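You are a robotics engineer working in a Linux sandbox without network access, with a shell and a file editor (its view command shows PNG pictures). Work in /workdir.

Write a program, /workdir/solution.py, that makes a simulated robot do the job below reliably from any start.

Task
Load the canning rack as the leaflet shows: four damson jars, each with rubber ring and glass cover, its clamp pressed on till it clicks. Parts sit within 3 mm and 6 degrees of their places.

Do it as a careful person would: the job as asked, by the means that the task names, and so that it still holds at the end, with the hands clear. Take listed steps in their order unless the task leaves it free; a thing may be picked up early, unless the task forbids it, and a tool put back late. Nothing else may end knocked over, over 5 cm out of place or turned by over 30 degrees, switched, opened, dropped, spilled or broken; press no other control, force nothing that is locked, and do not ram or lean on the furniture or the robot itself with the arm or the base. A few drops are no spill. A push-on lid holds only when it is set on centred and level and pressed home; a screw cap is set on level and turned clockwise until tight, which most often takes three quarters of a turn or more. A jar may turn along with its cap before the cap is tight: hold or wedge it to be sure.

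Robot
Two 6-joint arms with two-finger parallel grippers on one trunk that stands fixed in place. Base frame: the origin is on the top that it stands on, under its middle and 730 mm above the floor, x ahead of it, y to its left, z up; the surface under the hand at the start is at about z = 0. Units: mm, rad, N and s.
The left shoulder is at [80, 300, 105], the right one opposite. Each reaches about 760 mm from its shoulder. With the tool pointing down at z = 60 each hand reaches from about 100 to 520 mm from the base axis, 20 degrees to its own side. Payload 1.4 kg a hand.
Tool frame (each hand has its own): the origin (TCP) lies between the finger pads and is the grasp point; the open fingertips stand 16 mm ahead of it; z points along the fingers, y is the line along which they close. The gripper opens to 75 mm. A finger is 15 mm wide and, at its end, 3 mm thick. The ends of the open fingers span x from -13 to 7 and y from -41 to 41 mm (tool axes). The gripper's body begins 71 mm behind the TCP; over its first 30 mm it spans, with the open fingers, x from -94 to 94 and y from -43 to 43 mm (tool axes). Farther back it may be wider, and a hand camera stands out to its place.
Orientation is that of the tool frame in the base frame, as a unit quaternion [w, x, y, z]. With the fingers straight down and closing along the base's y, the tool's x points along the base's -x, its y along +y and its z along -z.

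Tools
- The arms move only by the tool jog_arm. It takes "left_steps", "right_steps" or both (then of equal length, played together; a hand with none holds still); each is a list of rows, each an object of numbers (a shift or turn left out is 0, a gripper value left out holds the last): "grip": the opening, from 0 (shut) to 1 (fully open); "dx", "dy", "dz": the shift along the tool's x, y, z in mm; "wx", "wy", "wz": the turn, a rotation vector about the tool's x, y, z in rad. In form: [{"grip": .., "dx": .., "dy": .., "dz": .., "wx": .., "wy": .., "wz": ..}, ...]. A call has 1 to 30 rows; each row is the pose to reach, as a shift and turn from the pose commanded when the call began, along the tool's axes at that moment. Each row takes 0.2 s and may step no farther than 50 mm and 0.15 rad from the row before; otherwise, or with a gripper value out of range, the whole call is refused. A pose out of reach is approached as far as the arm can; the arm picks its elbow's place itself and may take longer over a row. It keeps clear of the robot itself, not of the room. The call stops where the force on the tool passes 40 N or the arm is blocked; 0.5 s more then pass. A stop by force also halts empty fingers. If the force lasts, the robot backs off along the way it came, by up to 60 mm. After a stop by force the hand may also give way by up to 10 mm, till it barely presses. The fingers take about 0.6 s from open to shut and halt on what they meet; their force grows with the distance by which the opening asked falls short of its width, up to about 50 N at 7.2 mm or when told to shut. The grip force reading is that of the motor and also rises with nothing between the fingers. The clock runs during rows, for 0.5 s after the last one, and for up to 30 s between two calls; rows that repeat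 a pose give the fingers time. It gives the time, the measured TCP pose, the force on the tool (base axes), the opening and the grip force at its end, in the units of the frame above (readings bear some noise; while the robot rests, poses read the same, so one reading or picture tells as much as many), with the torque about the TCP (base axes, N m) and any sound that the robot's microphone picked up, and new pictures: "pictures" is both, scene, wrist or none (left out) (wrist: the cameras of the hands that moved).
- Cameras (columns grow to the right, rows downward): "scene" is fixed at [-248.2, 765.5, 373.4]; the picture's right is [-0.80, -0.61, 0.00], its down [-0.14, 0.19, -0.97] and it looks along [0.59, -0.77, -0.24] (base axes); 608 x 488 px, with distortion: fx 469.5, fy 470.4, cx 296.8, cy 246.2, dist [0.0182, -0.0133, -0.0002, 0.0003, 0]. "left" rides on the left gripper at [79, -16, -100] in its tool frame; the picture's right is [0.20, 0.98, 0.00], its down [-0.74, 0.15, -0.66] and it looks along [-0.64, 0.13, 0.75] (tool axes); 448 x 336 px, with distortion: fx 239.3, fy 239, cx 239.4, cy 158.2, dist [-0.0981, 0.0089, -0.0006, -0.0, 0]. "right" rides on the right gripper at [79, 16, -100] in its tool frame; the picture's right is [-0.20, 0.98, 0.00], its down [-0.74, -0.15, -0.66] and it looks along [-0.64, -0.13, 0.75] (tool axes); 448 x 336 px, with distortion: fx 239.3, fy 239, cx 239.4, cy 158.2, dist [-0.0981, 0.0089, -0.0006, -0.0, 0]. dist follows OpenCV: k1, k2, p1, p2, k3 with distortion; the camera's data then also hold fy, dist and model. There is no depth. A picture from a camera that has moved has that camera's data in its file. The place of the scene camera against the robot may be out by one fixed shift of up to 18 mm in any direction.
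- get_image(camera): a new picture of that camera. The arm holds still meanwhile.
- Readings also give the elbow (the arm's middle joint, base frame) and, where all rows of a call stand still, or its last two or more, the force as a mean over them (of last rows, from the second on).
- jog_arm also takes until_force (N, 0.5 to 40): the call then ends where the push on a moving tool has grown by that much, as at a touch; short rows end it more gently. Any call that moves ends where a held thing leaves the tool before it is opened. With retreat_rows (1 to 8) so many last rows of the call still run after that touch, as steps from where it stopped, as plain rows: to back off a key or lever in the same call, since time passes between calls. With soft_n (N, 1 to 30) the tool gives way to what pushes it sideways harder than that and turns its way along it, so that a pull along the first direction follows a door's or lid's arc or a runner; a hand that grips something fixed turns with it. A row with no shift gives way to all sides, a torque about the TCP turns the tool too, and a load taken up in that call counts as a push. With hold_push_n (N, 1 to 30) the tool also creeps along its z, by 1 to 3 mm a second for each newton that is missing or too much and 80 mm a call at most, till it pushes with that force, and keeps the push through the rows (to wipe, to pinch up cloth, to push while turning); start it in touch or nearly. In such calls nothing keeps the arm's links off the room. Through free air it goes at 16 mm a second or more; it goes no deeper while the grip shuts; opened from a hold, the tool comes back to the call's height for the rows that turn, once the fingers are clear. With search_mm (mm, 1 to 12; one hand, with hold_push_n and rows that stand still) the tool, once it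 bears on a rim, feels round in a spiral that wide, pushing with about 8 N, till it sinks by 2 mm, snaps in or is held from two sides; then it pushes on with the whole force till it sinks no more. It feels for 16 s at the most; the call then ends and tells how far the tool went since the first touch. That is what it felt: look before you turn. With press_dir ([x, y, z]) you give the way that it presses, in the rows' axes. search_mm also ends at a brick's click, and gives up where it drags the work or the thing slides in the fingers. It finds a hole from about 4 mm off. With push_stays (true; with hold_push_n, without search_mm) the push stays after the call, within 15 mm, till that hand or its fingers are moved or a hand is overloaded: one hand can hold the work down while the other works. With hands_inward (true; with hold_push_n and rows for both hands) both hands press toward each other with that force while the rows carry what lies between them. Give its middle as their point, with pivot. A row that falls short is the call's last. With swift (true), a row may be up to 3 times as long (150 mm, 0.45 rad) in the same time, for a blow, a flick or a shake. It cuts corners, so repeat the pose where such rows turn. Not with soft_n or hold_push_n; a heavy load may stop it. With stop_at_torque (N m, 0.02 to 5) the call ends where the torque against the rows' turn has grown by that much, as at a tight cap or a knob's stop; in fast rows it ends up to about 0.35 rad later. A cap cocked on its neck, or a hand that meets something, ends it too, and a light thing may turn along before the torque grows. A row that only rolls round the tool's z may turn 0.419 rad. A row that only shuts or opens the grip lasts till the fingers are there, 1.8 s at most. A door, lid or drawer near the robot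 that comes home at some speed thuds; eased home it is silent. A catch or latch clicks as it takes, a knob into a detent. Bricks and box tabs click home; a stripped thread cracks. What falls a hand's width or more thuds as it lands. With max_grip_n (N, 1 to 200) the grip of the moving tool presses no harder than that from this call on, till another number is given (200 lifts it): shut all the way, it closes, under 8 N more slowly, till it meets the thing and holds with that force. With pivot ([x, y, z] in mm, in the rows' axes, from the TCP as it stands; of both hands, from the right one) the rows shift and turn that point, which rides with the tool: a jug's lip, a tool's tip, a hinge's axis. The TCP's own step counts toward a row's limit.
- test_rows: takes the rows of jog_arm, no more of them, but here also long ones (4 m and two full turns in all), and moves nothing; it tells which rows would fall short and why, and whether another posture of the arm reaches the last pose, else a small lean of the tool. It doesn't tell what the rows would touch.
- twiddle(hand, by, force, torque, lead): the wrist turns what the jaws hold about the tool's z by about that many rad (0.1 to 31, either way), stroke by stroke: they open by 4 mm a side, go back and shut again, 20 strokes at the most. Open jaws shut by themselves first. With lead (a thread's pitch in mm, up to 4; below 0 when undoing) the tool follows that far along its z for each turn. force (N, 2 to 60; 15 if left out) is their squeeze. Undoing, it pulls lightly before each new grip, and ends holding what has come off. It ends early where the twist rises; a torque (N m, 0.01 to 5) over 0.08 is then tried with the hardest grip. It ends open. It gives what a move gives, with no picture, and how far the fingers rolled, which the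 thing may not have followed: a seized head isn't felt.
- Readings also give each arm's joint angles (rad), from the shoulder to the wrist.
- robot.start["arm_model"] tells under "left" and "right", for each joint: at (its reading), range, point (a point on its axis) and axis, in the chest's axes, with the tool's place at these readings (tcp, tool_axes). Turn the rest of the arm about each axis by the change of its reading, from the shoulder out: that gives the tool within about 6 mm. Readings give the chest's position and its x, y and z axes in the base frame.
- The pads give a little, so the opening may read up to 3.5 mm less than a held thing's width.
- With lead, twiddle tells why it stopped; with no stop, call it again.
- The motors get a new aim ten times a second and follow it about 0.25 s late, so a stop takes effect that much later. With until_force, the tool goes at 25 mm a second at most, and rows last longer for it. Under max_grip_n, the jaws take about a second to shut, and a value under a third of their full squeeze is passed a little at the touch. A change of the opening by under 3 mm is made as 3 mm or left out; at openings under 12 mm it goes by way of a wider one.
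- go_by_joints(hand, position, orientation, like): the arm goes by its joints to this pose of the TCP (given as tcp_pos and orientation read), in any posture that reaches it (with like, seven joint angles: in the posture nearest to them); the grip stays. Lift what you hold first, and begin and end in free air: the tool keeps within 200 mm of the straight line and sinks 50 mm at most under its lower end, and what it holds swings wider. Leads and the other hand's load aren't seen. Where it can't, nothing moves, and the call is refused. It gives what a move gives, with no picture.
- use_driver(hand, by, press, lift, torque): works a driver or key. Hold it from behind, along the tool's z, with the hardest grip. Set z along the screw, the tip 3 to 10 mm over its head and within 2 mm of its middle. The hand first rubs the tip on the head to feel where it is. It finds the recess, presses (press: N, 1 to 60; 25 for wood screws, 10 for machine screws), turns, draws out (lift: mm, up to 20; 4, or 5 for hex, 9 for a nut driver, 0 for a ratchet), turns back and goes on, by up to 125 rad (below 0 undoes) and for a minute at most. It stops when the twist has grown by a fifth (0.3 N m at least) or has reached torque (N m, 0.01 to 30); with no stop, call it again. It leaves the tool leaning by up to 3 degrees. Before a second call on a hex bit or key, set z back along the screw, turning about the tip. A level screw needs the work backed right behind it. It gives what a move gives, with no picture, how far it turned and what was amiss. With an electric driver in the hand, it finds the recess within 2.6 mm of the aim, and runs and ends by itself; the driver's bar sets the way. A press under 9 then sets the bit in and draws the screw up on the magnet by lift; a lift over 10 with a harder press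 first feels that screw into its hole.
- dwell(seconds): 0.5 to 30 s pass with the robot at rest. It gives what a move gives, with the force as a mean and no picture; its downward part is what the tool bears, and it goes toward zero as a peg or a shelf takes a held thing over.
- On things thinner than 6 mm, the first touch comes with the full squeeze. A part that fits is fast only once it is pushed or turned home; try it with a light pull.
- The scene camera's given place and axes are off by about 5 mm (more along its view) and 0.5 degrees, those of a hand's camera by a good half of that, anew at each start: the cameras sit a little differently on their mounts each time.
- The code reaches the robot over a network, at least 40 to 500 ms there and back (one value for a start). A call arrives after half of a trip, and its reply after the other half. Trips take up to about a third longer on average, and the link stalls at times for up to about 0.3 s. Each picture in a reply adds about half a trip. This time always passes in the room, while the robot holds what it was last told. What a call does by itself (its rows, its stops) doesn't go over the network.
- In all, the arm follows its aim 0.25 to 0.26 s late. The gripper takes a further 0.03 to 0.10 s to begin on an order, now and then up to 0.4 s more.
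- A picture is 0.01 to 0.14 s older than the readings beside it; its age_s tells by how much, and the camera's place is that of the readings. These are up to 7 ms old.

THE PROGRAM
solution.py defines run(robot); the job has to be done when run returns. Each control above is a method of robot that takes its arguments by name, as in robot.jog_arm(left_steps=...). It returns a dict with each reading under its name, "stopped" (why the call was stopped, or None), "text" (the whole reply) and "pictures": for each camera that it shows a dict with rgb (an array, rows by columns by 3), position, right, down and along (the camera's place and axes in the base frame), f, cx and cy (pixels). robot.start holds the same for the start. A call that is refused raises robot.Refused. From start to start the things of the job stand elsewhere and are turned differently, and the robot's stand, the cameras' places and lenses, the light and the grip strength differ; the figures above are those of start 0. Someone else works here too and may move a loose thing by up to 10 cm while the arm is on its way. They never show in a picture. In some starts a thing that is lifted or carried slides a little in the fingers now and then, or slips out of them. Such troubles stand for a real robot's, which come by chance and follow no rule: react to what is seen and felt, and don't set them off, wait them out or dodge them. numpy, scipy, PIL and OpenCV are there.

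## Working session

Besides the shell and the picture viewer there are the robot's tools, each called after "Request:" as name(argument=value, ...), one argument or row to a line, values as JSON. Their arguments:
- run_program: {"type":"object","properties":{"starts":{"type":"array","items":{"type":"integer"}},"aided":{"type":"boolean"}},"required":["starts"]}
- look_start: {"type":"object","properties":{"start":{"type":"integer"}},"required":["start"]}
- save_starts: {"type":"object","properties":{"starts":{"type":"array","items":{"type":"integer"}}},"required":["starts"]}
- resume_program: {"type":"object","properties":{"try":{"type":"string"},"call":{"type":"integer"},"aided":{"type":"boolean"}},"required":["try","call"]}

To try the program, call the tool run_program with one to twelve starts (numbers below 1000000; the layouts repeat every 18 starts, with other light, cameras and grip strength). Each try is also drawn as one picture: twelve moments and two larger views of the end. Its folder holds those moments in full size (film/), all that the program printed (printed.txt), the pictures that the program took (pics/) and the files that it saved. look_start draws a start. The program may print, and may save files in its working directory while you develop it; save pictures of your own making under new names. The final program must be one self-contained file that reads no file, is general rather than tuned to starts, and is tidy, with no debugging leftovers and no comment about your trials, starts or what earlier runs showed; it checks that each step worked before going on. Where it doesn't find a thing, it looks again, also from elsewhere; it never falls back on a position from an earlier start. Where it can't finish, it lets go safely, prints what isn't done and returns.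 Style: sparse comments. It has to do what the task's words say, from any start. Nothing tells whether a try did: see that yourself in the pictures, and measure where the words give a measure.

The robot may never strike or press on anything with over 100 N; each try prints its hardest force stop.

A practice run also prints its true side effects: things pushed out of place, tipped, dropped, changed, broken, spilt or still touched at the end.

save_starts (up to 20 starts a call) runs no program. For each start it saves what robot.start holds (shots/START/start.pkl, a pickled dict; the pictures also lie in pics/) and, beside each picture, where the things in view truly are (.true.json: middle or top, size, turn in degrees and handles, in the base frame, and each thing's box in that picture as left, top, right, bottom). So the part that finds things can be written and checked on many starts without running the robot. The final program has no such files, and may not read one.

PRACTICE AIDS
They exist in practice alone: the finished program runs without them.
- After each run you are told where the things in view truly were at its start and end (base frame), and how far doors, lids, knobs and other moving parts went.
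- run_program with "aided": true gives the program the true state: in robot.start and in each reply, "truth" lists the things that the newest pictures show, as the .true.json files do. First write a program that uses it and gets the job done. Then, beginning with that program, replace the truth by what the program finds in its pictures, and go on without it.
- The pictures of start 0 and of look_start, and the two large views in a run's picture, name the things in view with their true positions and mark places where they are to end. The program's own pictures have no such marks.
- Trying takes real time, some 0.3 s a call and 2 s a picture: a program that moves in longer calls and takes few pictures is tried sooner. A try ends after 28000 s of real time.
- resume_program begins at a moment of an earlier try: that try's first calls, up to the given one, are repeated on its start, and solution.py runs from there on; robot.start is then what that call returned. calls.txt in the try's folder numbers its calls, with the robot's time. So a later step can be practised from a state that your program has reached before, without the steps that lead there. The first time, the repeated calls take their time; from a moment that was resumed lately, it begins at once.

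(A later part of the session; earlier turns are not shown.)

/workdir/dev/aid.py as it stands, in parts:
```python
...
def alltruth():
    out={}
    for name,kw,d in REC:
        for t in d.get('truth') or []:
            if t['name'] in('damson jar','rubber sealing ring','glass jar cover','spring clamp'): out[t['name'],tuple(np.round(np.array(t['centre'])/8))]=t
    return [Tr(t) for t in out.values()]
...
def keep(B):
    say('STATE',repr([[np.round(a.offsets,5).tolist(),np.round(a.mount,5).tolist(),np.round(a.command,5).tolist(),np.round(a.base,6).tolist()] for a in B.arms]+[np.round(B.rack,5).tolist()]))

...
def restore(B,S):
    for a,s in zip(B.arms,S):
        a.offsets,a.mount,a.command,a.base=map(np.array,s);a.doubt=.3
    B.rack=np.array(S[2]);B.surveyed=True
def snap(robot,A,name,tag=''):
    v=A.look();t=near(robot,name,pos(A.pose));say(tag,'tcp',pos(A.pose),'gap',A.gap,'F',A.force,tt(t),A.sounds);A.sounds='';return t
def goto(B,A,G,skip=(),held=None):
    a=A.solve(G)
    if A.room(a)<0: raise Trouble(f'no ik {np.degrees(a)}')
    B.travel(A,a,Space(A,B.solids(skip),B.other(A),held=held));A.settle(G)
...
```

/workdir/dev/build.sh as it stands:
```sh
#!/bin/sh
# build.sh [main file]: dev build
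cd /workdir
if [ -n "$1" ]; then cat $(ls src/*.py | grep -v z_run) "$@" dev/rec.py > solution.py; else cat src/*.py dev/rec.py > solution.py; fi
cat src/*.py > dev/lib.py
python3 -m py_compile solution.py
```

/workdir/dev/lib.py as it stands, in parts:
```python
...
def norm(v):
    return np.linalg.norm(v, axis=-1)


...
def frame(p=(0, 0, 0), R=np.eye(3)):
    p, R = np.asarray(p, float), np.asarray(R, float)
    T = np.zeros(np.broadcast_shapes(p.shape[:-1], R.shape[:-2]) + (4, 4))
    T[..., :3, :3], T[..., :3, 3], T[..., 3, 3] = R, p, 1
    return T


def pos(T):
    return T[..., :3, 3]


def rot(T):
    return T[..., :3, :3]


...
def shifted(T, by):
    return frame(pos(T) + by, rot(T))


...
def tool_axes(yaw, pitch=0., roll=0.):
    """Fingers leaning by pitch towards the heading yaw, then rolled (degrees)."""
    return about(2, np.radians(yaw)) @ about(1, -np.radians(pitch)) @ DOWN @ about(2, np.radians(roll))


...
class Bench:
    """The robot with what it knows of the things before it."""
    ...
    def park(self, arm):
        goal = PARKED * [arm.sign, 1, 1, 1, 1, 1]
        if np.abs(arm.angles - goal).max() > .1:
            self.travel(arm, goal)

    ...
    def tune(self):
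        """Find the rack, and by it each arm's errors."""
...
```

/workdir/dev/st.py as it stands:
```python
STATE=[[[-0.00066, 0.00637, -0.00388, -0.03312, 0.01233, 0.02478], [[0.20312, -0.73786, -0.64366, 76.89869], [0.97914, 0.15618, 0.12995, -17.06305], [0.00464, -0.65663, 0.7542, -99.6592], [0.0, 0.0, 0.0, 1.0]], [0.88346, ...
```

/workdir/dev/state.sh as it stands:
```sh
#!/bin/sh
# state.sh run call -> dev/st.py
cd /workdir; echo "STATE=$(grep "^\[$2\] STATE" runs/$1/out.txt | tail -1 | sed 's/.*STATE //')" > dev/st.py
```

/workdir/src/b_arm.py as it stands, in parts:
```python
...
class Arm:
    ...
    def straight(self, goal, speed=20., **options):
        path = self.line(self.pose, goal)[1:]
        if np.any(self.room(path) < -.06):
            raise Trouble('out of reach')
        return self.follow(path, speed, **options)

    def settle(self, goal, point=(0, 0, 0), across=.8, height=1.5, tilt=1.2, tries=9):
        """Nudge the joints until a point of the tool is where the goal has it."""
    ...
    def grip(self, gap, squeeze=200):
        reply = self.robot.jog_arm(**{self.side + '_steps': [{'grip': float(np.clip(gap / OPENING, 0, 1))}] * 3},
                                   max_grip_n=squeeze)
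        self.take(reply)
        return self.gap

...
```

View /workdir/v/a.png

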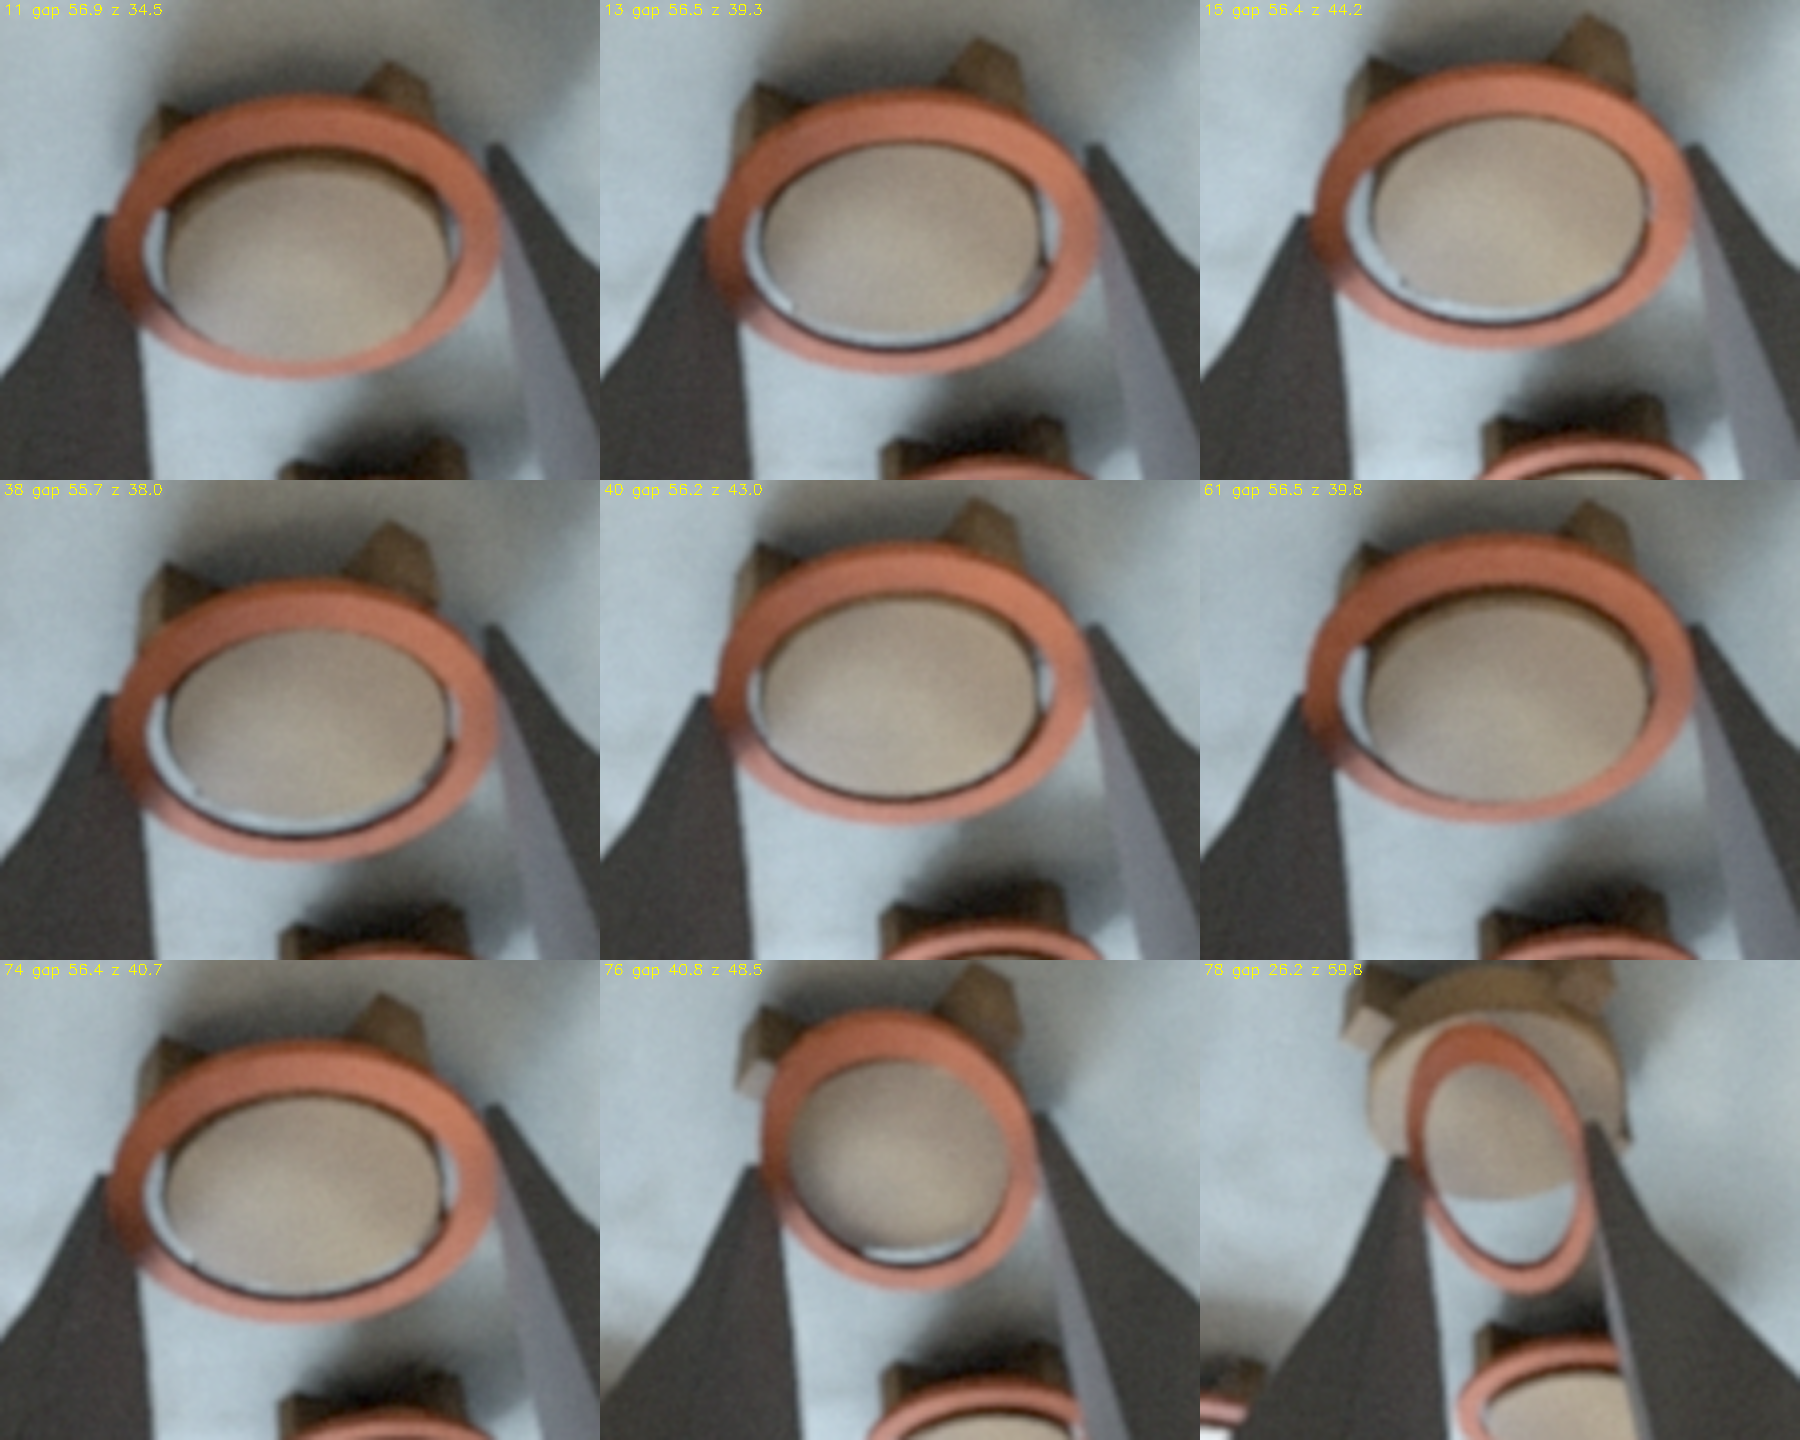

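```bash
cd /workdir && cat > dev/e11.py <<'E'
def run(robot):
    B=Bench(robot);B.tune();B.things=alltruth();B.surveyed=True
    L,R=B.arms;J,RI,CO='damson jar','rubber sealing ring','glass jar cover'
    th=lambda n,p:min([t for t in B.things if t.name==n],key=lambda t:norm(t.c[:2]-p))
    A=R;t=th(RI,(292,-190))
    G=frame(t.c+[0,0,45],tool_axes(0,8));goto(B,A,G);keep(B)
    for gap,F,sp in ((54,200,5),(54,3,5),(0,1,5),(55.5,200,5),(52,200,30),(54,3,30),(50,2,10),(54,200,30)):
        A.grip(75);t=snap(robot,A,RI,f'--- {gap} {F} {sp}');c=np.array(t['centre']);c[2]=27.5
        if t['tilt']>3 or abs(t['centre'][2]-27)>1:
            cs=[x for x in B.things if x.name==RI and norm(x.c[:2]-c[:2])>30];B.things=[x for x in B.things if x.name!=RI or x in cs]
            if not cs: break
            c=cs[0].c.copy();c[2]=27.5;goto(B,A,frame(c+[0,0,45],tool_axes(0,8)))
        G=frame(c+[0,0,7],tool_axes(0,8));A.straight(shifted(G,[0,0,25]),10);A.settle(shifted(G,[0,0,25]));A.straight(G,8);A.settle(G)
        A.grip(gap,F);snap(robot,A,RI,'shut')
        ok=A.straight(shifted(G,[0,0,30]),sp);t=snap(robot,A,RI,A.stop)
        if t['centre'][2]>36:
            A.straight(shifted(G,[0,40,50]),30);A.straight(shifted(G,[0,0,30]),30);t=snap(robot,A,RI,'shaken')
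            off=np.array(t['centre'])-pos(A.pose);G=frame(c-off,rot(G))
            A.straight(shifted(G,[0,0,9]),8);A.settle(shifted(G,[0,0,9]));A.straight(G,4);snap(robot,A,RI,'back')
        A.grip(75);A.straight(shifted(G,[0,0,25]),10)
    B.park(R);A=L;t=th(CO,(292,395));G=frame(t.c+[0,0,45],tool_axes(0,8));goto(B,A,G);keep(B)
    for dz,F in ((10,15),(6,15),(3,15),(6,40),(10,40)):
        A.grip(75);t=snap(robot,A,CO,f'--- {dz} {F}');c=np.array(t['centre']);c[2]=28.5
        G=frame(c+[0,0,dz],tool_axes(0,8));A.straight(shifted(G,[0,0,25]),10);A.settle(shifted(G,[0,0,25]));A.straight(G,8);A.settle(G)
        A.grip(0,F);snap(robot,A,CO,'shut')
        for k in (6,14,30):
            ok=A.straight(shifted(G,[0,0,k]),5);t=snap(robot,A,CO,A.stop)
        if t['centre'][2]>38:
            off=np.array(t['centre'])-pos(A.pose);G=frame(c-off,rot(G))
            A.straight(shifted(G,[0,0,12]),8);A.settle(shifted(G,[0,0,12]));A.straight(G,4);snap(robot,A,CO,'back')
        A.grip(75);A.straight(shifted(G,[0,0,25]),10)
E
dev/build.sh dev/aid.py dev/e11.py
```

```text
(no output)
```

Request:
run_program(
  starts=[2,4],
  aided=true,
)

```text
start 2: the program ran to its end; ended at 383 s after 306 calls; force stops 0; side effects: none; picture: runs/014_start2/film.png
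truly, at the start (base frame, mm): damson jar middle [147.0, 124.0, 28.0], turned 91.0 degrees; rubber sealing ring middle [292.0, -190.0, 27.0], turned -90.0 degrees; glass jar cover middle [292.0, 395.0, 29.0], turned -90.0 degrees; rubber sealing ring middle [292.0, -285.0, 27.0], turned -90.0 degrees; glass jar cover middle [392.0, 395.0, 29.0], turned -90.0 degrees; damson jar middle [392.0, 195.0, 47.0], turned -81.0 degrees; rubber sealing ring middle [392.0, -190.0, 27.0], turned -90.0 degrees; glass jar cover middle [492.0, 295.0, 29.0], turned -90.0 degrees; damson jar middle [369.0, 305.0, 47.0], turned -69.0 degrees; rubber sealing ring middle [392.0, -285.0, 27.0], turned -90.0 degrees; glass jar cover middle [492.0, 195.0, 29.0], turned -90.0 degrees; spring clamp middle [237.0, -346.0, 19.0], turned 150.0 degrees; spring clamp middle [491.0, -453.0, 19.0], turned 135.0 degrees; spring clamp middle [503.0, -146.0, 19.0], turned -173.0 degrees; spring clamp middle [516.0, -299.0, 19.0], turned -179.0 degrees; canning leaflet middle [651.0, 355.0, 133.0], turned -90.0 degrees
truly, at the end (base frame, mm): damson jar middle [147.0, 124.0, 28.0], turned 91.0 degrees; rubber sealing ring middle [293.0, -189.0, 27.0], turned -82.0 degrees; glass jar cover middle [295.0, 395.0, 29.0], turned -89.0 degrees; rubber sealing ring middle [292.0, -285.0, 27.0], turned -91.0 degrees; glass jar cover middle [392.0, 395.0, 29.0], turned -90.0 degrees; damson jar middle [392.0, 195.0, 47.0], turned -81.0 degrees; rubber sealing ring middle [392.0, -190.0, 27.0], turned -90.0 degrees; damson jar middle [369.0, 305.0, 47.0], turned -69.0 degrees; rubber sealing ring middle [392.0, -285.0, 27.0], turned -90.0 degrees; glass jar cover middle [492.0, 195.0, 29.0], turned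 -90.0 degrees; spring clamp middle [237.0, -346.0, 19.0], turned 150.0 degrees; spring clamp middle [491.0, -453.0, 19.0], turned 135.0 degrees; spring clamp middle [503.0, -146.0, 19.0], turned -173.0 degrees; spring clamp middle [516.0, -299.0, 19.0], turned -179.0 degrees; canning leaflet middle [651.0, 355.0, 133.0], turned -90.0 degrees; canning rack middle [377.0, 0.0, 34.0], turned -90.0 degrees

start 4: the program ran to its end; ended at 376 s after 279 calls; force stops 0; side effects: none; picture: runs/014_start4/film.png
truly, at the start (base frame, mm): damson jar middle [180.0, -7.0, 35.0], turned -149.0 degrees; rubber sealing ring middle [292.0, -190.0, 27.0], turned -90.0 degrees; glass jar cover middle [292.0, 395.0, 29.0], turned -90.0 degrees; damson jar middle [257.0, 281.0, 47.0], turned 175.0 degrees; rubber sealing ring middle [292.0, -285.0, 27.0], turned -90.0 degrees; glass jar cover middle [392.0, 395.0, 29.0], turned -90.0 degrees; damson jar middle [392.0, 195.0, 47.0], turned -81.0 degrees; rubber sealing ring middle [392.0, -190.0, 27.0], turned -90.0 degrees; glass jar cover middle [492.0, 295.0, 29.0], turned -90.0 degrees; damson jar middle [392.0, 295.0, 47.0], turned -69.0 degrees; rubber sealing ring middle [392.0, -285.0, 27.0], turned -90.0 degrees; glass jar cover middle [492.0, 195.0, 29.0], turned -90.0 degrees; spring clamp middle [163.0, -159.0, 7.0], turned -85.0 degrees; spring clamp middle [366.0, -432.0, 19.0], turned 76.0 degrees; spring clamp middle [446.0, -416.0, 19.0], turned -12.0 degrees; spring clamp middle [485.0, -362.0, 19.0], turned -151.0 degrees
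truly, at the end (base frame, mm): damson jar middle [180.0, -7.0, 35.0], turned -149.0 degrees; rubber sealing ring middle [292.0, -188.0, 27.0], turned -90.0 degrees; glass jar cover middle [291.0, 392.0, 29.0], turned -88.0 degrees; damson jar middle [257.0, 281.0, 47.0], turned 175.0 degrees; rubber sealing ring middle [292.0, -282.0, 30.0], turned -96.0 degrees; glass jar cover middle [392.0, 395.0, 29.0], turned -90.0 degrees; damson jar middle [392.0, 195.0, 47.0], turned -81.0 degrees; rubber sealing ring middle [392.0, -188.0, 27.0], turned -91.0 degrees; glass jar cover middle [492.0, 295.0, 29.0], turned -90.0 degrees; damson jar middle [392.0, 295.0, 47.0], turned -69.0 degrees; rubber sealing ring middle [391.0, -284.0, 27.0], turned -89.0 degrees; glass jar cover middle [492.0, 195.0, 29.0], turned -90.0 degrees; spring clamp middle [163.0, -159.0, 7.0], turned -85.0 degrees; spring clamp middle [366.0, -432.0, 19.0], turned 76.0 degrees; spring clamp middle [446.0, -416.0, 19.0], turned -12.0 degrees; spring clamp middle [485.0, -362.0, 19.0], turned -151.0 degrees
```

```bash
cd /workdir; for s in 2 4; do grep -v STATE runs/014_start$s/out.txt | sed 's/ size.*//; s/; the commanded.*one//' | cut -c1-200; done
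```

```text
[18] tune left 0.97 7 0.66 [378.63  -0.46  18.  ] [-0.01  0.42 -0.28 -1.88  0.71  1.3 ]
[33] tune right 0.97 14 0.79 [379.02   0.1   18.  ] [ 0.16  0.67 -0.13  0.54 -1.09 -4.41]
[40] --- 54 200 5 tcp [ 292.4  -189.48   72.38] gap 75.0 F [ 0.5  0.4 -1.2] [292.0, -190.0, 27.0] tilt 0 yaw -90.0 z [26.0, 29.0]
[51] shut tcp [ 290.4  -190.39   34.64] gap 56.3 F [ 1.5  0.  -0.2] [292.0, -190.0, 27.0] tilt 0 yaw -90.0 z [26.0, 29.0]
[53] stopped in row 5 (right hand): the held thing left the tool tcp [ 290.91 -190.     49.47] gap 52.6 F [ 0.5 -0.2 -1.5] [293.0, -190.0, 27.0] tilt 0 yaw -89.0 z [26.0, 29.0]
[57] --- 54 3 5 tcp [ 290.19 -191.18   59.21] gap 75.0 F [-0.4  0.3 -2.2] [293.0, -190.0, 27.0] tilt 0 yaw -89.0 z [26.0, 29.0]
[65] shut tcp [ 293.5  -190.     33.98] gap 56.8 F [-1.   0.9  0. ] [293.0, -190.0, 27.0] tilt 0 yaw -89.0 z [26.0, 29.0]
[67] stopped in row 6 (right hand): the held thing left the tool tcp [ 293.77 -189.42   52.67] gap 52.6 F [-0.4 -0.4 -2.1] [292.0, -189.0, 27.0] tilt 0 yaw -88.0 z [26.0, 29.0]
[71] --- 0 1 5 tcp [ 290.3  -191.33   59.21] gap 74.6 F [ 0.   0.1 -1. ] [292.0, -189.0, 27.0] tilt 0 yaw -88.0 z [26.0, 29.0]
[84] shut tcp [ 292.81 -188.7    34.41] gap 56.8 F [-1.1 -0.8  0.2] [292.0, -188.0, 28.0] tilt 1 yaw -88.0 z [26.0, 29.0]
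[86] stopped in row 7 (right hand): the held thing left the tool tcp [ 293.02 -188.54   61.23] gap 38.5 F [-1.3  0.6 -2. ] [292.0, -189.0, 27.0] tilt 0 yaw -86.0 z [26.0, 29.0]
[90] --- 55.5 200 5 tcp [ 292.21 -188.8    58.13] gap 74.5 F [ 0.5 -1.2  1. ] [292.0, -189.0, 27.0] tilt 0 yaw -86.0 z [26.0, 29.0]
[101] shut tcp [ 293.44 -188.41   34.4 ] gap 56.5 F [ 0.8 -0.7  0.4] [293.0, -188.0, 27.0] tilt 0 yaw -86.0 z [26.0, 29.0]
[103] stopped in row 5 (right hand): the held thing left the tool tcp [ 293.27 -188.57   47.13] gap 55.4 F [ 0.4 -0.5 -2.3] [291.0, -189.0, 32.0] tilt 0 yaw -86.0 z [31.0, 34.0]
[107] --- 52 200 30 tcp [ 288.79 -189.61   58.08] gap 75.0 F [-0.8  0.  -0.9] [291.0, -190.0, 27.0] tilt 0 yaw -86.0 z [26.0, 29.0]
[117] shut tcp [ 292.09 -189.19   34.3 ] gap 56.0 F [-0.2  0.2 -0.2] [292.0, -189.0, 28.0] tilt 1 yaw -86.0 z [26.0, 29.0]
[119] stopped in row 4 (right hand): the held thing left the tool tcp [ 290.9  -189.74   62.47] gap 53.0 F [ 0.3  0.9 -1.2] [291.0, -190.0, 27.0] tilt 0 yaw -84.0 z [26.0, 29.0]
[123] --- 54 3 30 tcp [ 291.18 -190.6    57.78] gap 75.0 F [ 0.4 -0.2  0.9] [291.0, -190.0, 27.0] tilt 0 yaw -84.0 z [26.0, 29.0]
[131] shut tcp [ 290.16 -189.96   32.82] gap 56.5 F [ 0.4 -0.3  3.8] [291.0, -190.0, 27.0] tilt 0 yaw -84.0 z [26.0, 29.0]
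[133] stopped in row 5 (right hand): the held thing left the tool tcp [ 289.55 -190.73   63.9 ] gap 52.6 F [-0.2  0.8 -1.1] [294.0, -189.0, 27.0] tilt 0 yaw -85.0 z [26.0, 29.0]
[137] --- 50 2 10 tcp [ 291.63 -189.42   58.08] gap 75.0 F [ 0.2 -1.   1.6] [294.0, -189.0, 27.0] tilt 0 yaw -85.0 z [26.0, 29.0]
[146] shut tcp [ 294.02 -188.97   34.35] gap 56.5 F [-1.6 -0.4 -0.5] [294.0, -188.0, 28.0] tilt 0 yaw -85.0 z [26.0, 29.0]
[148] stopped in row 6 (right hand): the held thing left the tool tcp [ 293.52 -188.94   64.06] gap 49.4 F [-0.2  0.  -1.4] [294.0, -188.0, 30.0] tilt 6 yaw -82.0 z [25.0, 35.0]
[152] --- 54 200 30 tcp [ 294.57 -188.93   58.12] gap 75.0 F [0.2 1.2 1.2] [294.0, -188.0, 29.0] tilt 5 yaw -82.0 z [25.0, 34.0]
[168] shut tcp [ 293.09 -284.58   34.59] gap 56.2 F [ 0.4 -0.2  0.4] [292.0, -284.0, 28.0] tilt 1 yaw -90.0 z [26.0, 29.0]
[170] stopped in row 4 (right hand): the held thing left the tool tcp [ 292.11 -284.68   63.26] gap 52.4 F [-0.7 -0.3 -0.9] [292.0, -285.0, 27.0] tilt 0 yaw -91.0 z [26.0, 29.0]
[182] --- 10 15 tcp [292.34 395.64  74.59] gap 75.0 F [ 0.  -0.1 -0.1] [292.0, 395.0, 29.0] tilt 0 yaw -90.0 z [23.0, 34.0]
[188] shut tcp [290.22 394.47  38.34] gap 57.4 F [-1.3  0.   0.1] [292.0, 393.0, 29.0] tilt 0 yaw -90.0 z [23.0, 34.0]
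[190] None tcp [290.38 394.04  43.54] gap 57.4 F [-0.2 -0.3 -1.8] [292.0, 393.0, 34.0] tilt 0 yaw -89.0 z [28.0, 40.0]
[192] None tcp [290.52 394.44  52.18] gap 57.4 F [ 0.4 -0.9 -1.9] [292.0, 393.0, 42.0] tilt 1 yaw -90.0 z [36.0, 48.0]
[194] None tcp [290.77 394.88  67.74] gap 57.4 F [-0.8  0.6 -1.9] [292.0, 394.0, 58.0] tilt 0 yaw -90.0 z [52.0, 64.0]
[202] back tcp [290.83 395.7   38.33] gap 57.4 F [0.4 0.5 4. ] [293.0, 395.0, 29.0] tilt 1 yaw -90.0 z [23.0, 35.0]
[206] --- 6 15 tcp [288.53 396.6   65.2 ] gap 75.0 F [ 0.6 -1.3 -2.1] [293.0, 395.0, 29.0] tilt 0 yaw -90.0 z [23.0, 34.0]
[217] shut tcp [290.6  394.16  34.6 ] gap 57.4 F [-0.7 -1.1  0.4] [292.0, 393.0, 29.0] tilt 0 yaw -90.0 z [23.0, 34.0]
[219] None tcp [289.7  394.54  39.82] gap 57.4 F [-0.5  0.1 -2.5] [291.0, 393.0, 34.0] tilt 0 yaw -89.0 z [28.0, 39.0]
[221] None tcp [291.57 394.02  47.86] gap 57.4 F [ 0.1 -0.1 -1.5] [293.0, 393.0, 42.0] tilt 0 yaw -89.0 z [36.0, 47.0]
[223] None tcp [292.39 394.81  64.14] gap 57.4 F [ 0.1  0.5 -2.4] [294.0, 394.0, 58.0] tilt 1 yaw -89.0 z [52.0, 64.0]
[227] back tcp [291.87 395.58  34.37] gap 57.4 F [0.5 0.3 3.7] [294.0, 395.0, 29.0] tilt 1 yaw -89.0 z [23.0, 35.0]
[231] --- 3 15 tcp [290.37 395.87  60.36] gap 75.0 F [-0.7 -0.9 -2.6] [294.0, 395.0, 29.0] tilt 0 yaw -89.0 z [23.0, 34.0]
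[242] shut tcp [294.83 395.79  32.27] gap 57.5 F [0.8 0.6 0.7] [294.0, 395.0, 29.0] tilt 0 yaw -89.0 z [23.0, 34.0]
[244] None tcp [293.41 394.3   39.22] gap 57.5 F [-1.4 -0.3 -2.8] [292.0, 393.0, 35.0] tilt 1 yaw -89.0 z [29.0, 41.0]
[246] None tcp [292.24 394.84  44.65] gap 57.5 F [-0.3  0.2 -2.5] [291.0, 394.0, 41.0] tilt 0 yaw -89.0 z [35.0, 47.0]
[248] None tcp [293.58 394.67  60.7 ] gap 57.5 F [ 0.8  0.1 -2.3] [292.0, 393.0, 57.0] tilt 1 yaw -88.0 z [51.0, 63.0]
[252] back tcp [296.37 396.79  31.98] gap 57.5 F [ 0.  -0.5  3.3] [295.0, 396.0, 29.0] tilt 0 yaw -89.0 z [23.0, 34.0]
[256] --- 6 40 tcp [292.66 397.35  58.  ] gap 74.5 F [-0.9  0.8 -1.5] [295.0, 396.0, 29.0] tilt 0 yaw -89.0 z [23.0, 34.0]
[269] shut tcp [296.49 396.7   34.97] gap 57.0 F [ 1.3  1.2 -0.6] [295.0, 396.0, 29.0] tilt 0 yaw -89.0 z [23.0, 34.0]
[271] None tcp [292.98 394.37  40.93] gap 57.0 F [ 0.4 -0.7 -2.4] [292.0, 393.0, 34.0] tilt 1 yaw -88.0 z [28.0, 40.0]
[273] None tcp [294.02 395.69  47.56] gap 57.0 F [-0.9 -1.2 -2.8] [293.0, 395.0, 41.0] tilt 1 yaw -89.0 z [35.0, 47.0]
[275] None tcp [294.77 396.51  64.71] gap 57.0 F [-0.4  0.8 -2. ] [294.0, 396.0, 58.0] tilt 1 yaw -88.0 z [52.0, 64.0]
[279] back tcp [296.21 396.79  34.81] gap 57.0 F [ 0.6 -0.7  3.1] [295.0, 396.0, 29.0] tilt 0 yaw -89.0 z [23.0, 34.0]
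[283] --- 10 40 tcp [293.91 396.31  60.64] gap 75.0 F [-1.3  0.3 -2.8] [295.0, 396.0, 29.0] tilt 0 yaw -89.0 z [23.0, 34.0]
[294] shut tcp [294.28 395.41  39.02] gap 57.0 F [0.6 0.  0.2] [295.0, 395.0, 29.0] tilt 0 yaw -89.0 z [23.0, 34.0]
[296] None tcp [293.82 394.89  44.73] gap 57.0 F [-0.8 -0.4 -1.9] [295.0, 394.0, 34.0] tilt 1 yaw -89.0 z [28.0, 40.0]
[298] None tcp [294.05 395.9   51.33] gap 57.0 F [-0.9 -0.7 -1.7] [295.0, 395.0, 41.0] tilt 0 yaw -89.0 z [35.0, 46.0]
[300] None tcp [295.93 395.73  69.24] gap 57.0 F [-1.  -0.5 -2.2] [297.0, 395.0, 58.0] tilt 1 yaw -88.0 z [53.0, 64.0]
[304] back tcp [294.39 396.27  39.03] gap 57.0 F [1.2 0.  3.7] [295.0, 395.0, 29.0] tilt 0 yaw -89.0 z [23.0, 34.0]
cpu 5
[18] tune left 0.97 7 0.72 [378.    -1.68  18.  ] [-0.01  0.12 -0.11 -2.34  0.17 -2.04]
[33] tune right 0.97 14 0.81 [378.62  -0.34  18.  ] [-0.25  0.33 -0.33 -5.48  1.62  0.75]
[39] --- 54 200 5 tcp [ 292.23 -189.58   72.  ] gap 75.0 F [-1.8 -0.5 -1.7] [292.0, -190.0, 27.0] tilt 0 yaw -90.0 z [26.0, 29.0]
[43] shut tcp [ 292.14 -189.7    35.71] gap 56.3 F [-0.9  0.8  4.5] [292.0, -188.0, 27.0] tilt 0 yaw -90.0 z [26.0, 29.0]
[45] stopped in row 5 (right hand): the held thing left the tool tcp [ 290.98 -190.     50.47] gap 54.0 F [ 0.5  0.  -1.7] [292.0, -189.0, 27.0] tilt 0 yaw -91.0 z [26.0, 29.0]
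[49] --- 54 3 5 tcp [ 289.42 -190.33   58.89] gap 75.0 F [ 0.4 -0.4 -1.4] [292.0, -189.0, 27.0] tilt 0 yaw -91.0 z [26.0, 29.0]
[64] shut tcp [ 293.65 -188.26   33.85] gap 56.6 F [-0.1 -1.5  0.2] [292.0, -188.0, 27.0] tilt 0 yaw -91.0 z [26.0, 29.0]
[66] stopped in row 6 (right hand): the held thing left the tool tcp [ 292.83 -188.47   53.19] gap 52.4 F [-0.2  0.1 -1.5] [292.0, -186.0, 30.0] tilt 7 yaw -90.0 z [25.0, 35.0]
[70] --- 0 1 5 tcp [ 291.15 -189.81   59.65] gap 75.0 F [ 0.1  0.9 -1.8] [292.0, -187.0, 30.0] tilt 7 yaw -90.0 z [25.0, 34.0]
[79] shut tcp [ 292.56 -284.85   34.26] gap 56.8 F [0.8 0.7 3.5] [292.0, -283.0, 27.0] tilt 0 yaw -90.0 z [26.0, 29.0]
[81] stopped in row 7 (right hand): the held thing left the tool tcp [ 290.36 -284.98   57.99] gap 47.9 F [ 0.1 -0.1 -1.8] [292.0, -282.0, 30.0] tilt 7 yaw -96.0 z [25.0, 35.0]
[85] --- 55.5 200 5 tcp [ 290.07 -285.34   57.2 ] gap 75.0 F [-2.9 -0.3 -1.3] [292.0, -282.0, 30.0] tilt 7 yaw -96.0 z [25.0, 35.0]
[96] shut tcp [ 392.44 -189.64   34.92] gap 56.6 F [ 0.6 -0.7  0.4] [392.0, -188.0, 27.0] tilt 0 yaw -90.0 z [26.0, 29.0]
[98] stopped in row 5 (right hand): the held thing left the tool tcp [ 391.19 -189.77   48.23] gap 55.4 F [-0.6  0.2 -1.5] [391.0, -188.0, 34.0] tilt 3 yaw -91.0 z [31.0, 36.0]
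[102] --- 52 200 30 tcp [ 390.37 -190.06   56.66] gap 75.0 F [-0.6  0.6 -0.5] [392.0, -188.0, 27.0] tilt 0 yaw -93.0 z [26.0, 29.0]
[114] shut tcp [ 390.67 -189.12   35.27] gap 56.0 F [-0.6 -0.1 -0.1] [391.0, -188.0, 27.0] tilt 0 yaw -93.0 z [26.0, 29.0]
[116] stopped in row 3 (right hand): the held thing left the tool tcp [ 391.42 -188.33   63.48] gap 51.0 F [-0.8 -0.2 -2.4] [393.0, -186.0, 30.0] tilt 7 yaw -91.0 z [25.0, 35.0]
[120] --- 54 3 30 tcp [ 392.11 -188.3    59.08] gap 75.0 F [2.1 1.3 0.6] [393.0, -187.0, 30.0] tilt 6 yaw -91.0 z [24.0, 35.0]
[134] shut tcp [ 393.5  -284.82   34.47] gap 56.6 F [-0.5 -0.4 -0.3] [392.0, -283.0, 28.0] tilt 1 yaw -90.0 z [26.0, 29.0]
[136] stopped in row 5 (right hand): the held thing left the tool tcp [ 392.07 -285.11   67.34] gap 52.4 F [-0.5 -0.5 -1.1] [393.0, -284.0, 27.0] tilt 0 yaw -91.0 z [26.0, 29.0]
[140] --- 50 2 10 tcp [ 391.88 -285.36   58.82] gap 75.0 F [ 0.8 -0.6  2.6] [393.0, -284.0, 27.0] tilt 0 yaw -91.0 z [26.0, 29.0]
[146] shut tcp [ 391.35 -283.59   34.82] gap 56.6 F [-0.1 -0.2  0. ] [392.0, -283.0, 27.0] tilt 0 yaw -89.0 z [26.0, 29.0]
[148] stopped in row 6 (right hand): the held thing left the tool tcp [ 390.73 -284.21   61.26] gap 49.8 F [ 0.2 -0.9 -2.4] [394.0, -284.0, 29.0] tilt 5 yaw -90.0 z [25.0, 34.0]
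[152] --- 54 200 30 tcp [ 392.86 -284.45   58.58] gap 74.8 F [1.6 0.  0.9] [393.0, -284.0, 27.0] tilt 0 yaw -90.0 z [26.0, 29.0]
[163] shut tcp [ 392.46 -284.61   33.76] gap 56.3 F [ 0.1 -0.6 -0.1] [392.0, -283.0, 27.0] tilt 0 yaw -88.0 z [26.0, 29.0]
[165] stopped in row 4 (right hand): the held thing left the tool tcp [ 391.94 -284.44   63.4 ] gap 53.8 F [-1.1  0.5 -1.1] [391.0, -284.0, 30.0] tilt 8 yaw -88.0 z [25.0, 36.0]
[176] --- 10 15 tcp [291.82 395.73  73.75] gap 75.0 F [ 0.8 -0.9  0.4] [292.0, 395.0, 29.0] tilt 0 yaw -90.0 z [23.0, 34.0]
[182] shut tcp [292.85 394.58  38.63] gap 57.4 F [-0.4  0.6  0.1] [292.0, 392.0, 29.0] tilt 0 yaw -90.0 z [23.0, 34.0]
[184] None tcp [290.5  394.4   44.35] gap 57.4 F [-0.6  0.7 -2.1] [289.0, 392.0, 34.0] tilt 0 yaw -91.0 z [28.0, 40.0]
[186] None tcp [292.1  394.86  52.92] gap 57.4 F [ 0.8 -1.  -2. ] [291.0, 392.0, 42.0] tilt 0 yaw -90.0 z [37.0, 48.0]
[188] None tcp [292.8  395.21  69.53] gap 57.4 F [ 0.1  0.  -2.2] [292.0, 393.0, 60.0] tilt 0 yaw -90.0 z [54.0, 65.0]
[192] back tcp [291.96 395.92  38.41] gap 57.4 F [ 0.3 -1.5  3.6] [291.0, 394.0, 29.0] tilt 0 yaw -90.0 z [23.0, 34.0]
[196] --- 6 15 tcp [291.87 399.15  62.77] gap 75.0 F [ 0.9 -0.3 -1. ] [291.0, 394.0, 29.0] tilt 0 yaw -90.0 z [23.0, 34.0]
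[201] shut tcp [291.58 393.58  34.34] gap 57.4 F [1.  0.2 4.2] [291.0, 392.0, 29.0] tilt 0 yaw -90.0 z [23.0, 34.0]
[203] None tcp [290.88 393.21  39.77] gap 57.4 F [ 0.8 -0.6 -2.2] [290.0, 391.0, 34.0] tilt 0 yaw -91.0 z [28.0, 39.0]
[205] None tcp [290.38 392.62  48.57] gap 57.4 F [-1.1 -0.5 -2.7] [289.0, 390.0, 42.0] tilt 1 yaw -90.0 z [36.0, 49.0]
[207] None tcp [290.84 394.42  63.78] gap 57.4 F [ 0.2  0.1 -1.5] [290.0, 392.0, 58.0] tilt 1 yaw -90.0 z [52.0, 64.0]
[211] back tcp [291.56 395.82  34.35] gap 57.4 F [ 0.3 -1.3  4.3] [291.0, 394.0, 29.0] tilt 0 yaw -89.0 z [23.0, 34.0]
[215] --- 3 15 tcp [291.12 396.54  60.53] gap 75.0 F [-0.2  0.3 -1.3] [291.0, 394.0, 29.0] tilt 0 yaw -89.0 z [23.0, 34.0]
[221] shut tcp [291.   394.37  31.44] gap 57.4 F [0.  0.9 5.6] [291.0, 392.0, 29.0] tilt 0 yaw -90.0 z [23.0, 34.0]
[223] None tcp [292.1  392.8   36.81] gap 57.4 F [-0.7 -0.2 -1.8] [292.0, 390.0, 34.0] tilt 1 yaw -88.0 z [28.0, 40.0]
[225] None tcp [291.25 394.35  44.79] gap 57.4 F [ 1.2 -0.7 -2.4] [291.0, 392.0, 42.0] tilt 1 yaw -89.0 z [35.0, 48.0]
[227] None tcp [290.45 393.64  60.99] gap 57.4 F [-0.3 -0.8 -3. ] [290.0, 391.0, 58.0] tilt 1 yaw -89.0 z [52.0, 64.0]
[234] back tcp [292.86 396.58  31.87] gap 57.4 F [0.3 0.7 2.1] [293.0, 394.0, 29.0] tilt 1 yaw -89.0 z [23.0, 35.0]
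[238] --- 6 40 tcp [289.34 397.7   58.49] gap 75.0 F [-0.6 -0.5 -0.9] [293.0, 394.0, 29.0] tilt 0 yaw -89.0 z [23.0, 34.0]
[246] shut tcp [292.7  393.77  34.85] gap 57.1 F [ 0.7 -0.1  0.5] [293.0, 391.0, 29.0] tilt 0 yaw -89.0 z [23.0, 34.0]
[248] None tcp [293.58 394.09  41.4 ] gap 57.1 F [-0.8  0.3 -1.6] [294.0, 391.0, 35.0] tilt 0 yaw -88.0 z [30.0, 41.0]
[250] None tcp [292.49 393.88  48.71] gap 57.1 F [-0.6 -0.2 -2.9] [293.0, 391.0, 43.0] tilt 0 yaw -89.0 z [37.0, 48.0]
[252] None tcp [293.33 393.83  65.3 ] gap 57.1 F [ 0.4 -0.7 -2.4] [294.0, 392.0, 59.0] tilt 0 yaw -88.0 z [53.0, 65.0]
[256] back tcp [291.6  394.91  34.54] gap 57.1 F [-0.5  0.   3.1] [292.0, 393.0, 29.0] tilt 0 yaw -88.0 z [23.0, 34.0]
[260] --- 10 40 tcp [292.35 397.07  59.63] gap 75.0 F [ 0.7 -0.9 -2.2] [292.0, 393.0, 29.0] tilt 0 yaw -88.0 z [23.0, 34.0]
[267] shut tcp [293.22 393.61  38.38] gap 57.1 F [ 0.6  0.2 -0.3] [292.0, 391.0, 29.0] tilt 0 yaw -89.0 z [23.0, 34.0]
[269] None tcp [292.47 392.5   44.02] gap 57.1 F [-0.2 -0.6 -2.1] [291.0, 390.0, 34.0] tilt 0 yaw -88.0 z [28.0, 39.0]
[271] None tcp [290.54 392.57  51.57] gap 57.1 F [-0.2 -1.1 -2.2] [289.0, 390.0, 42.0] tilt 0 yaw -89.0 z [36.0, 47.0]
[273] None tcp [292.   392.17  68.31] gap 57.1 F [ 0.2  0.4 -3.2] [291.0, 390.0, 58.0] tilt 1 yaw -88.0 z [52.0, 64.0]
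[277] back tcp [291.48 394.78  38.63] gap 57.1 F [-0.7 -0.6  3.5] [291.0, 392.0, 29.0] tilt 0 yaw -88.0 z [23.0, 34.0]
cpu 4
```

```bash
cd /workdir
grep -n STATE runs/014_start2/out.txt | cut -c1-20; dev/state.sh 014_start2 39; cat > dev/e12.py <<'E'
def run(robot):
    B=Bench(robot);restore(B,STATE);L,R=B.arms;A=R;J,RI,CO='damson jar','rubber sealing ring','glass jar cover'
    spots=[(292,-190),(292,-285),(392,-285),(392,-190)];k=0
    for gap,F,sp,dz,dx in ((0,200,30,4,0),(0,200,6,4,0),(0,15,30,4,0),(0,15,6,4,0),(40,200,30,4,0),(0,200,45,4,0),(0,15,15,4,8),(0,200,15,4,-8),(0,6,30,4,0),(0,25,15,4,0)):
        c=np.array([*spots[k%4],27.5]);G=frame(c+[dx,0,dz],tool_axes(0,5))
        A.straight(shifted(G,[0,0,35]),25);t=snap(robot,A,RI,f'--- {gap} {F} {sp} {dz} {dx}')
        if t['tilt']>3 or abs(t['centre'][2]-27)>1:
            spots.pop(k%4 if len(spots)==4 else k%len(spots));spots+=spots[:1];c=np.array([*spots[k%4],27.5]);G=frame(c+[dx,0,dz],tool_axes(0,5));A.straight(shifted(G,[0,0,35]),25)
        A.settle(shifted(G,[0,0,25]));A.straight(G,8);A.settle(G,tries=3)
        A.grip(gap,F);snap(robot,A,RI,'shut')
        ok=A.straight(shifted(G,[0,0,35]),sp);t=snap(robot,A,RI,A.stop)
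        if t['centre'][2]>36:
            A.straight(shifted(G,[0,40,50]),30);A.straight(shifted(G,[0,0,35]),30);t=snap(robot,A,RI,'shaken')
            off=np.array(t['centre'])-pos(A.pose);G=frame(c+[0,0,6]-off+[0,-1.,0],rot(G))
            A.straight(shifted(G,[0,0,9]),8);A.settle(shifted(G,[0,0,9]));A.straight(G,4);snap(robot,A,RI,'back')
            A.grip(45);snap(robot,A,RI,'45')
        A.grip(75);A.straight(shifted(G,[0,0,30]),10);snap(robot,A,RI,'left')
E
dev/build.sh dev/aid.py dev/st.py dev/e12.py; head -c 60 dev/st.py
```

```text
3:[38] STATE [[[-0.0
28:[180] STATE [[[-0
STATE=  File "solution.py", line 959
    STATE=
          ^
SyntaxError: invalid syntax
```

Request:
resume_program(
  try="014_start2",
  call=39,
  aided=true,
)

```text
start 2: the program crashed; ended at 81 s after 0 calls; force stops 0; side effects: none; picture: runs/015_start2/film.png
truly, at the start (base frame, mm): damson jar middle [147.0, 124.0, 28.0], turned 91.0 degrees; rubber sealing ring middle [292.0, -190.0, 27.0], turned -90.0 degrees; glass jar cover middle [292.0, 395.0, 29.0], turned -90.0 degrees; rubber sealing ring middle [292.0, -285.0, 27.0], turned -90.0 degrees; glass jar cover middle [392.0, 395.0, 29.0], turned -90.0 degrees; damson jar middle [392.0, 195.0, 47.0], turned -81.0 degrees; rubber sealing ring middle [392.0, -190.0, 27.0], turned -90.0 degrees; glass jar cover middle [492.0, 295.0, 29.0], turned -90.0 degrees; damson jar middle [369.0, 305.0, 47.0], turned -69.0 degrees; rubber sealing ring middle [392.0, -285.0, 27.0], turned -90.0 degrees; glass jar cover middle [492.0, 195.0, 29.0], turned -90.0 degrees; spring clamp middle [237.0, -346.0, 19.0], turned 150.0 degrees; spring clamp middle [491.0, -453.0, 19.0], turned 135.0 degrees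; spring clamp middle [503.0, -146.0, 19.0], turned -173.0 degrees; spring clamp middle [516.0, -299.0, 19.0], turned -179.0 degrees; canning leaflet middle [651.0, 355.0, 133.0], turned -90.0 degrees
truly, at the end (base frame, mm): damson jar middle [147.0, 124.0, 28.0], turned 91.0 degrees; rubber sealing ring middle [292.0, -190.0, 27.0], turned -90.0 degrees; glass jar cover middle [292.0, 395.0, 29.0], turned -90.0 degrees; rubber sealing ring middle [292.0, -285.0, 27.0], turned -90.0 degrees; glass jar cover middle [392.0, 395.0, 29.0], turned -90.0 degrees; damson jar middle [392.0, 195.0, 47.0], turned -81.0 degrees; rubber sealing ring middle [392.0, -190.0, 27.0], turned -90.0 degrees; glass jar cover middle [492.0, 295.0, 29.0], turned -90.0 degrees; damson jar middle [369.0, 305.0, 47.0], turned -69.0 degrees; rubber sealing ring middle [392.0, -285.0, 27.0], turned -90.0 degrees; glass jar cover middle [492.0, 195.0, 29.0], turned -90.0 degrees; spring clamp middle [237.0, -346.0, 19.0], turned 150.0 degrees; spring clamp middle [491.0, -453.0, 19.0], turned 135.0 degrees; spring clamp middle [503.0, -146.0, 19.0], turned -173.0 degrees; spring clamp middle [516.0, -299.0, 19.0], turned -179.0 degrees; canning rack middle [377.0, 0.0, 34.0], turned -90.0 degrees
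Traceback (most recent call last):
  File "solution.py", line 959
    STATE=
          ^
SyntaxError: invalid syntax
```

```bash
cd /workdir && cat > dev/o.sh <<'E'
#!/bin/sh
grep -v STATE /workdir/runs/$1/out.txt | sed 's/ size.*//; s/; the commanded.*one//; s/stopped in row//; s/  */ /g; s/\.0\([],]\)/\1/g' | cut -c1-${2:-200}
E
chmod +x dev/o.sh; dev/o.sh 015_start2
```

```text
grep: /workdir/runs/015_start2/out.txt: No such file or directory
```

```bash
cd /workdir && dev/state.sh 014_start2 38 && dev/build.sh dev/aid.py dev/st.py dev/e12.py && wc -l src/*
```

```text
  177 src/a_kin.py
  191 src/b_arm.py
  194 src/c_view.py
  132 src/d_rack.py
  103 src/e_room.py
  123 src/g_bench.py
  920 total
```

Request:
resume_program(
  try="014_start2",
  call=38,
  aided=true,
)

```text
start 2: the program ran to its end; ended at 256 s after 166 calls; force stops 0; side effects: none; picture: runs/016_start2/film.png
truly, at the start (base frame, mm): damson jar middle [147.0, 124.0, 28.0], turned 91.0 degrees; rubber sealing ring middle [292.0, -190.0, 27.0], turned -90.0 degrees; glass jar cover middle [292.0, 395.0, 29.0], turned -90.0 degrees; rubber sealing ring middle [292.0, -285.0, 27.0], turned -90.0 degrees; glass jar cover middle [392.0, 395.0, 29.0], turned -90.0 degrees; damson jar middle [392.0, 195.0, 47.0], turned -81.0 degrees; rubber sealing ring middle [392.0, -190.0, 27.0], turned -90.0 degrees; glass jar cover middle [492.0, 295.0, 29.0], turned -90.0 degrees; damson jar middle [369.0, 305.0, 47.0], turned -69.0 degrees; rubber sealing ring middle [392.0, -285.0, 27.0], turned -90.0 degrees; glass jar cover middle [492.0, 195.0, 29.0], turned -90.0 degrees; spring clamp middle [237.0, -346.0, 19.0], turned 150.0 degrees; spring clamp middle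 [491.0, -453.0, 19.0], turned 135.0 degrees; spring clamp middle [503.0, -146.0, 19.0], turned -173.0 degrees; spring clamp middle [516.0, -299.0, 19.0], turned -179.0 degrees; canning leaflet middle [651.0, 355.0, 133.0], turned -90.0 degrees
truly, at the end (base frame, mm): damson jar middle [147.0, 124.0, 28.0], turned 91.0 degrees; rubber sealing ring middle [295.0, -179.0, 27.0], turned -70.0 degrees; glass jar cover middle [292.0, 395.0, 29.0], turned -90.0 degrees; rubber sealing ring middle [228.0, -322.0, 23.0], turned -140.0 degrees; glass jar cover middle [392.0, 395.0, 29.0], turned -90.0 degrees; damson jar middle [392.0, 195.0, 47.0], turned -81.0 degrees; rubber sealing ring middle [394.0, -190.0, 27.0], turned -90.0 degrees; glass jar cover middle [492.0, 295.0, 29.0], turned -90.0 degrees; damson jar middle [369.0, 305.0, 47.0], turned -68.0 degrees; rubber sealing ring middle [397.0, -280.0, 26.0], turned -87.0 degrees; glass jar cover middle [492.0, 195.0, 29.0], turned -90.0 degrees; spring clamp middle [237.0, -346.0, 19.0], turned 150.0 degrees; spring clamp middle [491.0, -453.0, 19.0], turned 135.0 degrees; spring clamp middle [503.0, -146.0, 19.0], turned -173.0 degrees; canning rack middle [377.0, 0.0, 34.0], turned -90.0 degrees; jar board middle [377.0, 0.0, 16.0], turned -90.0 degrees
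```

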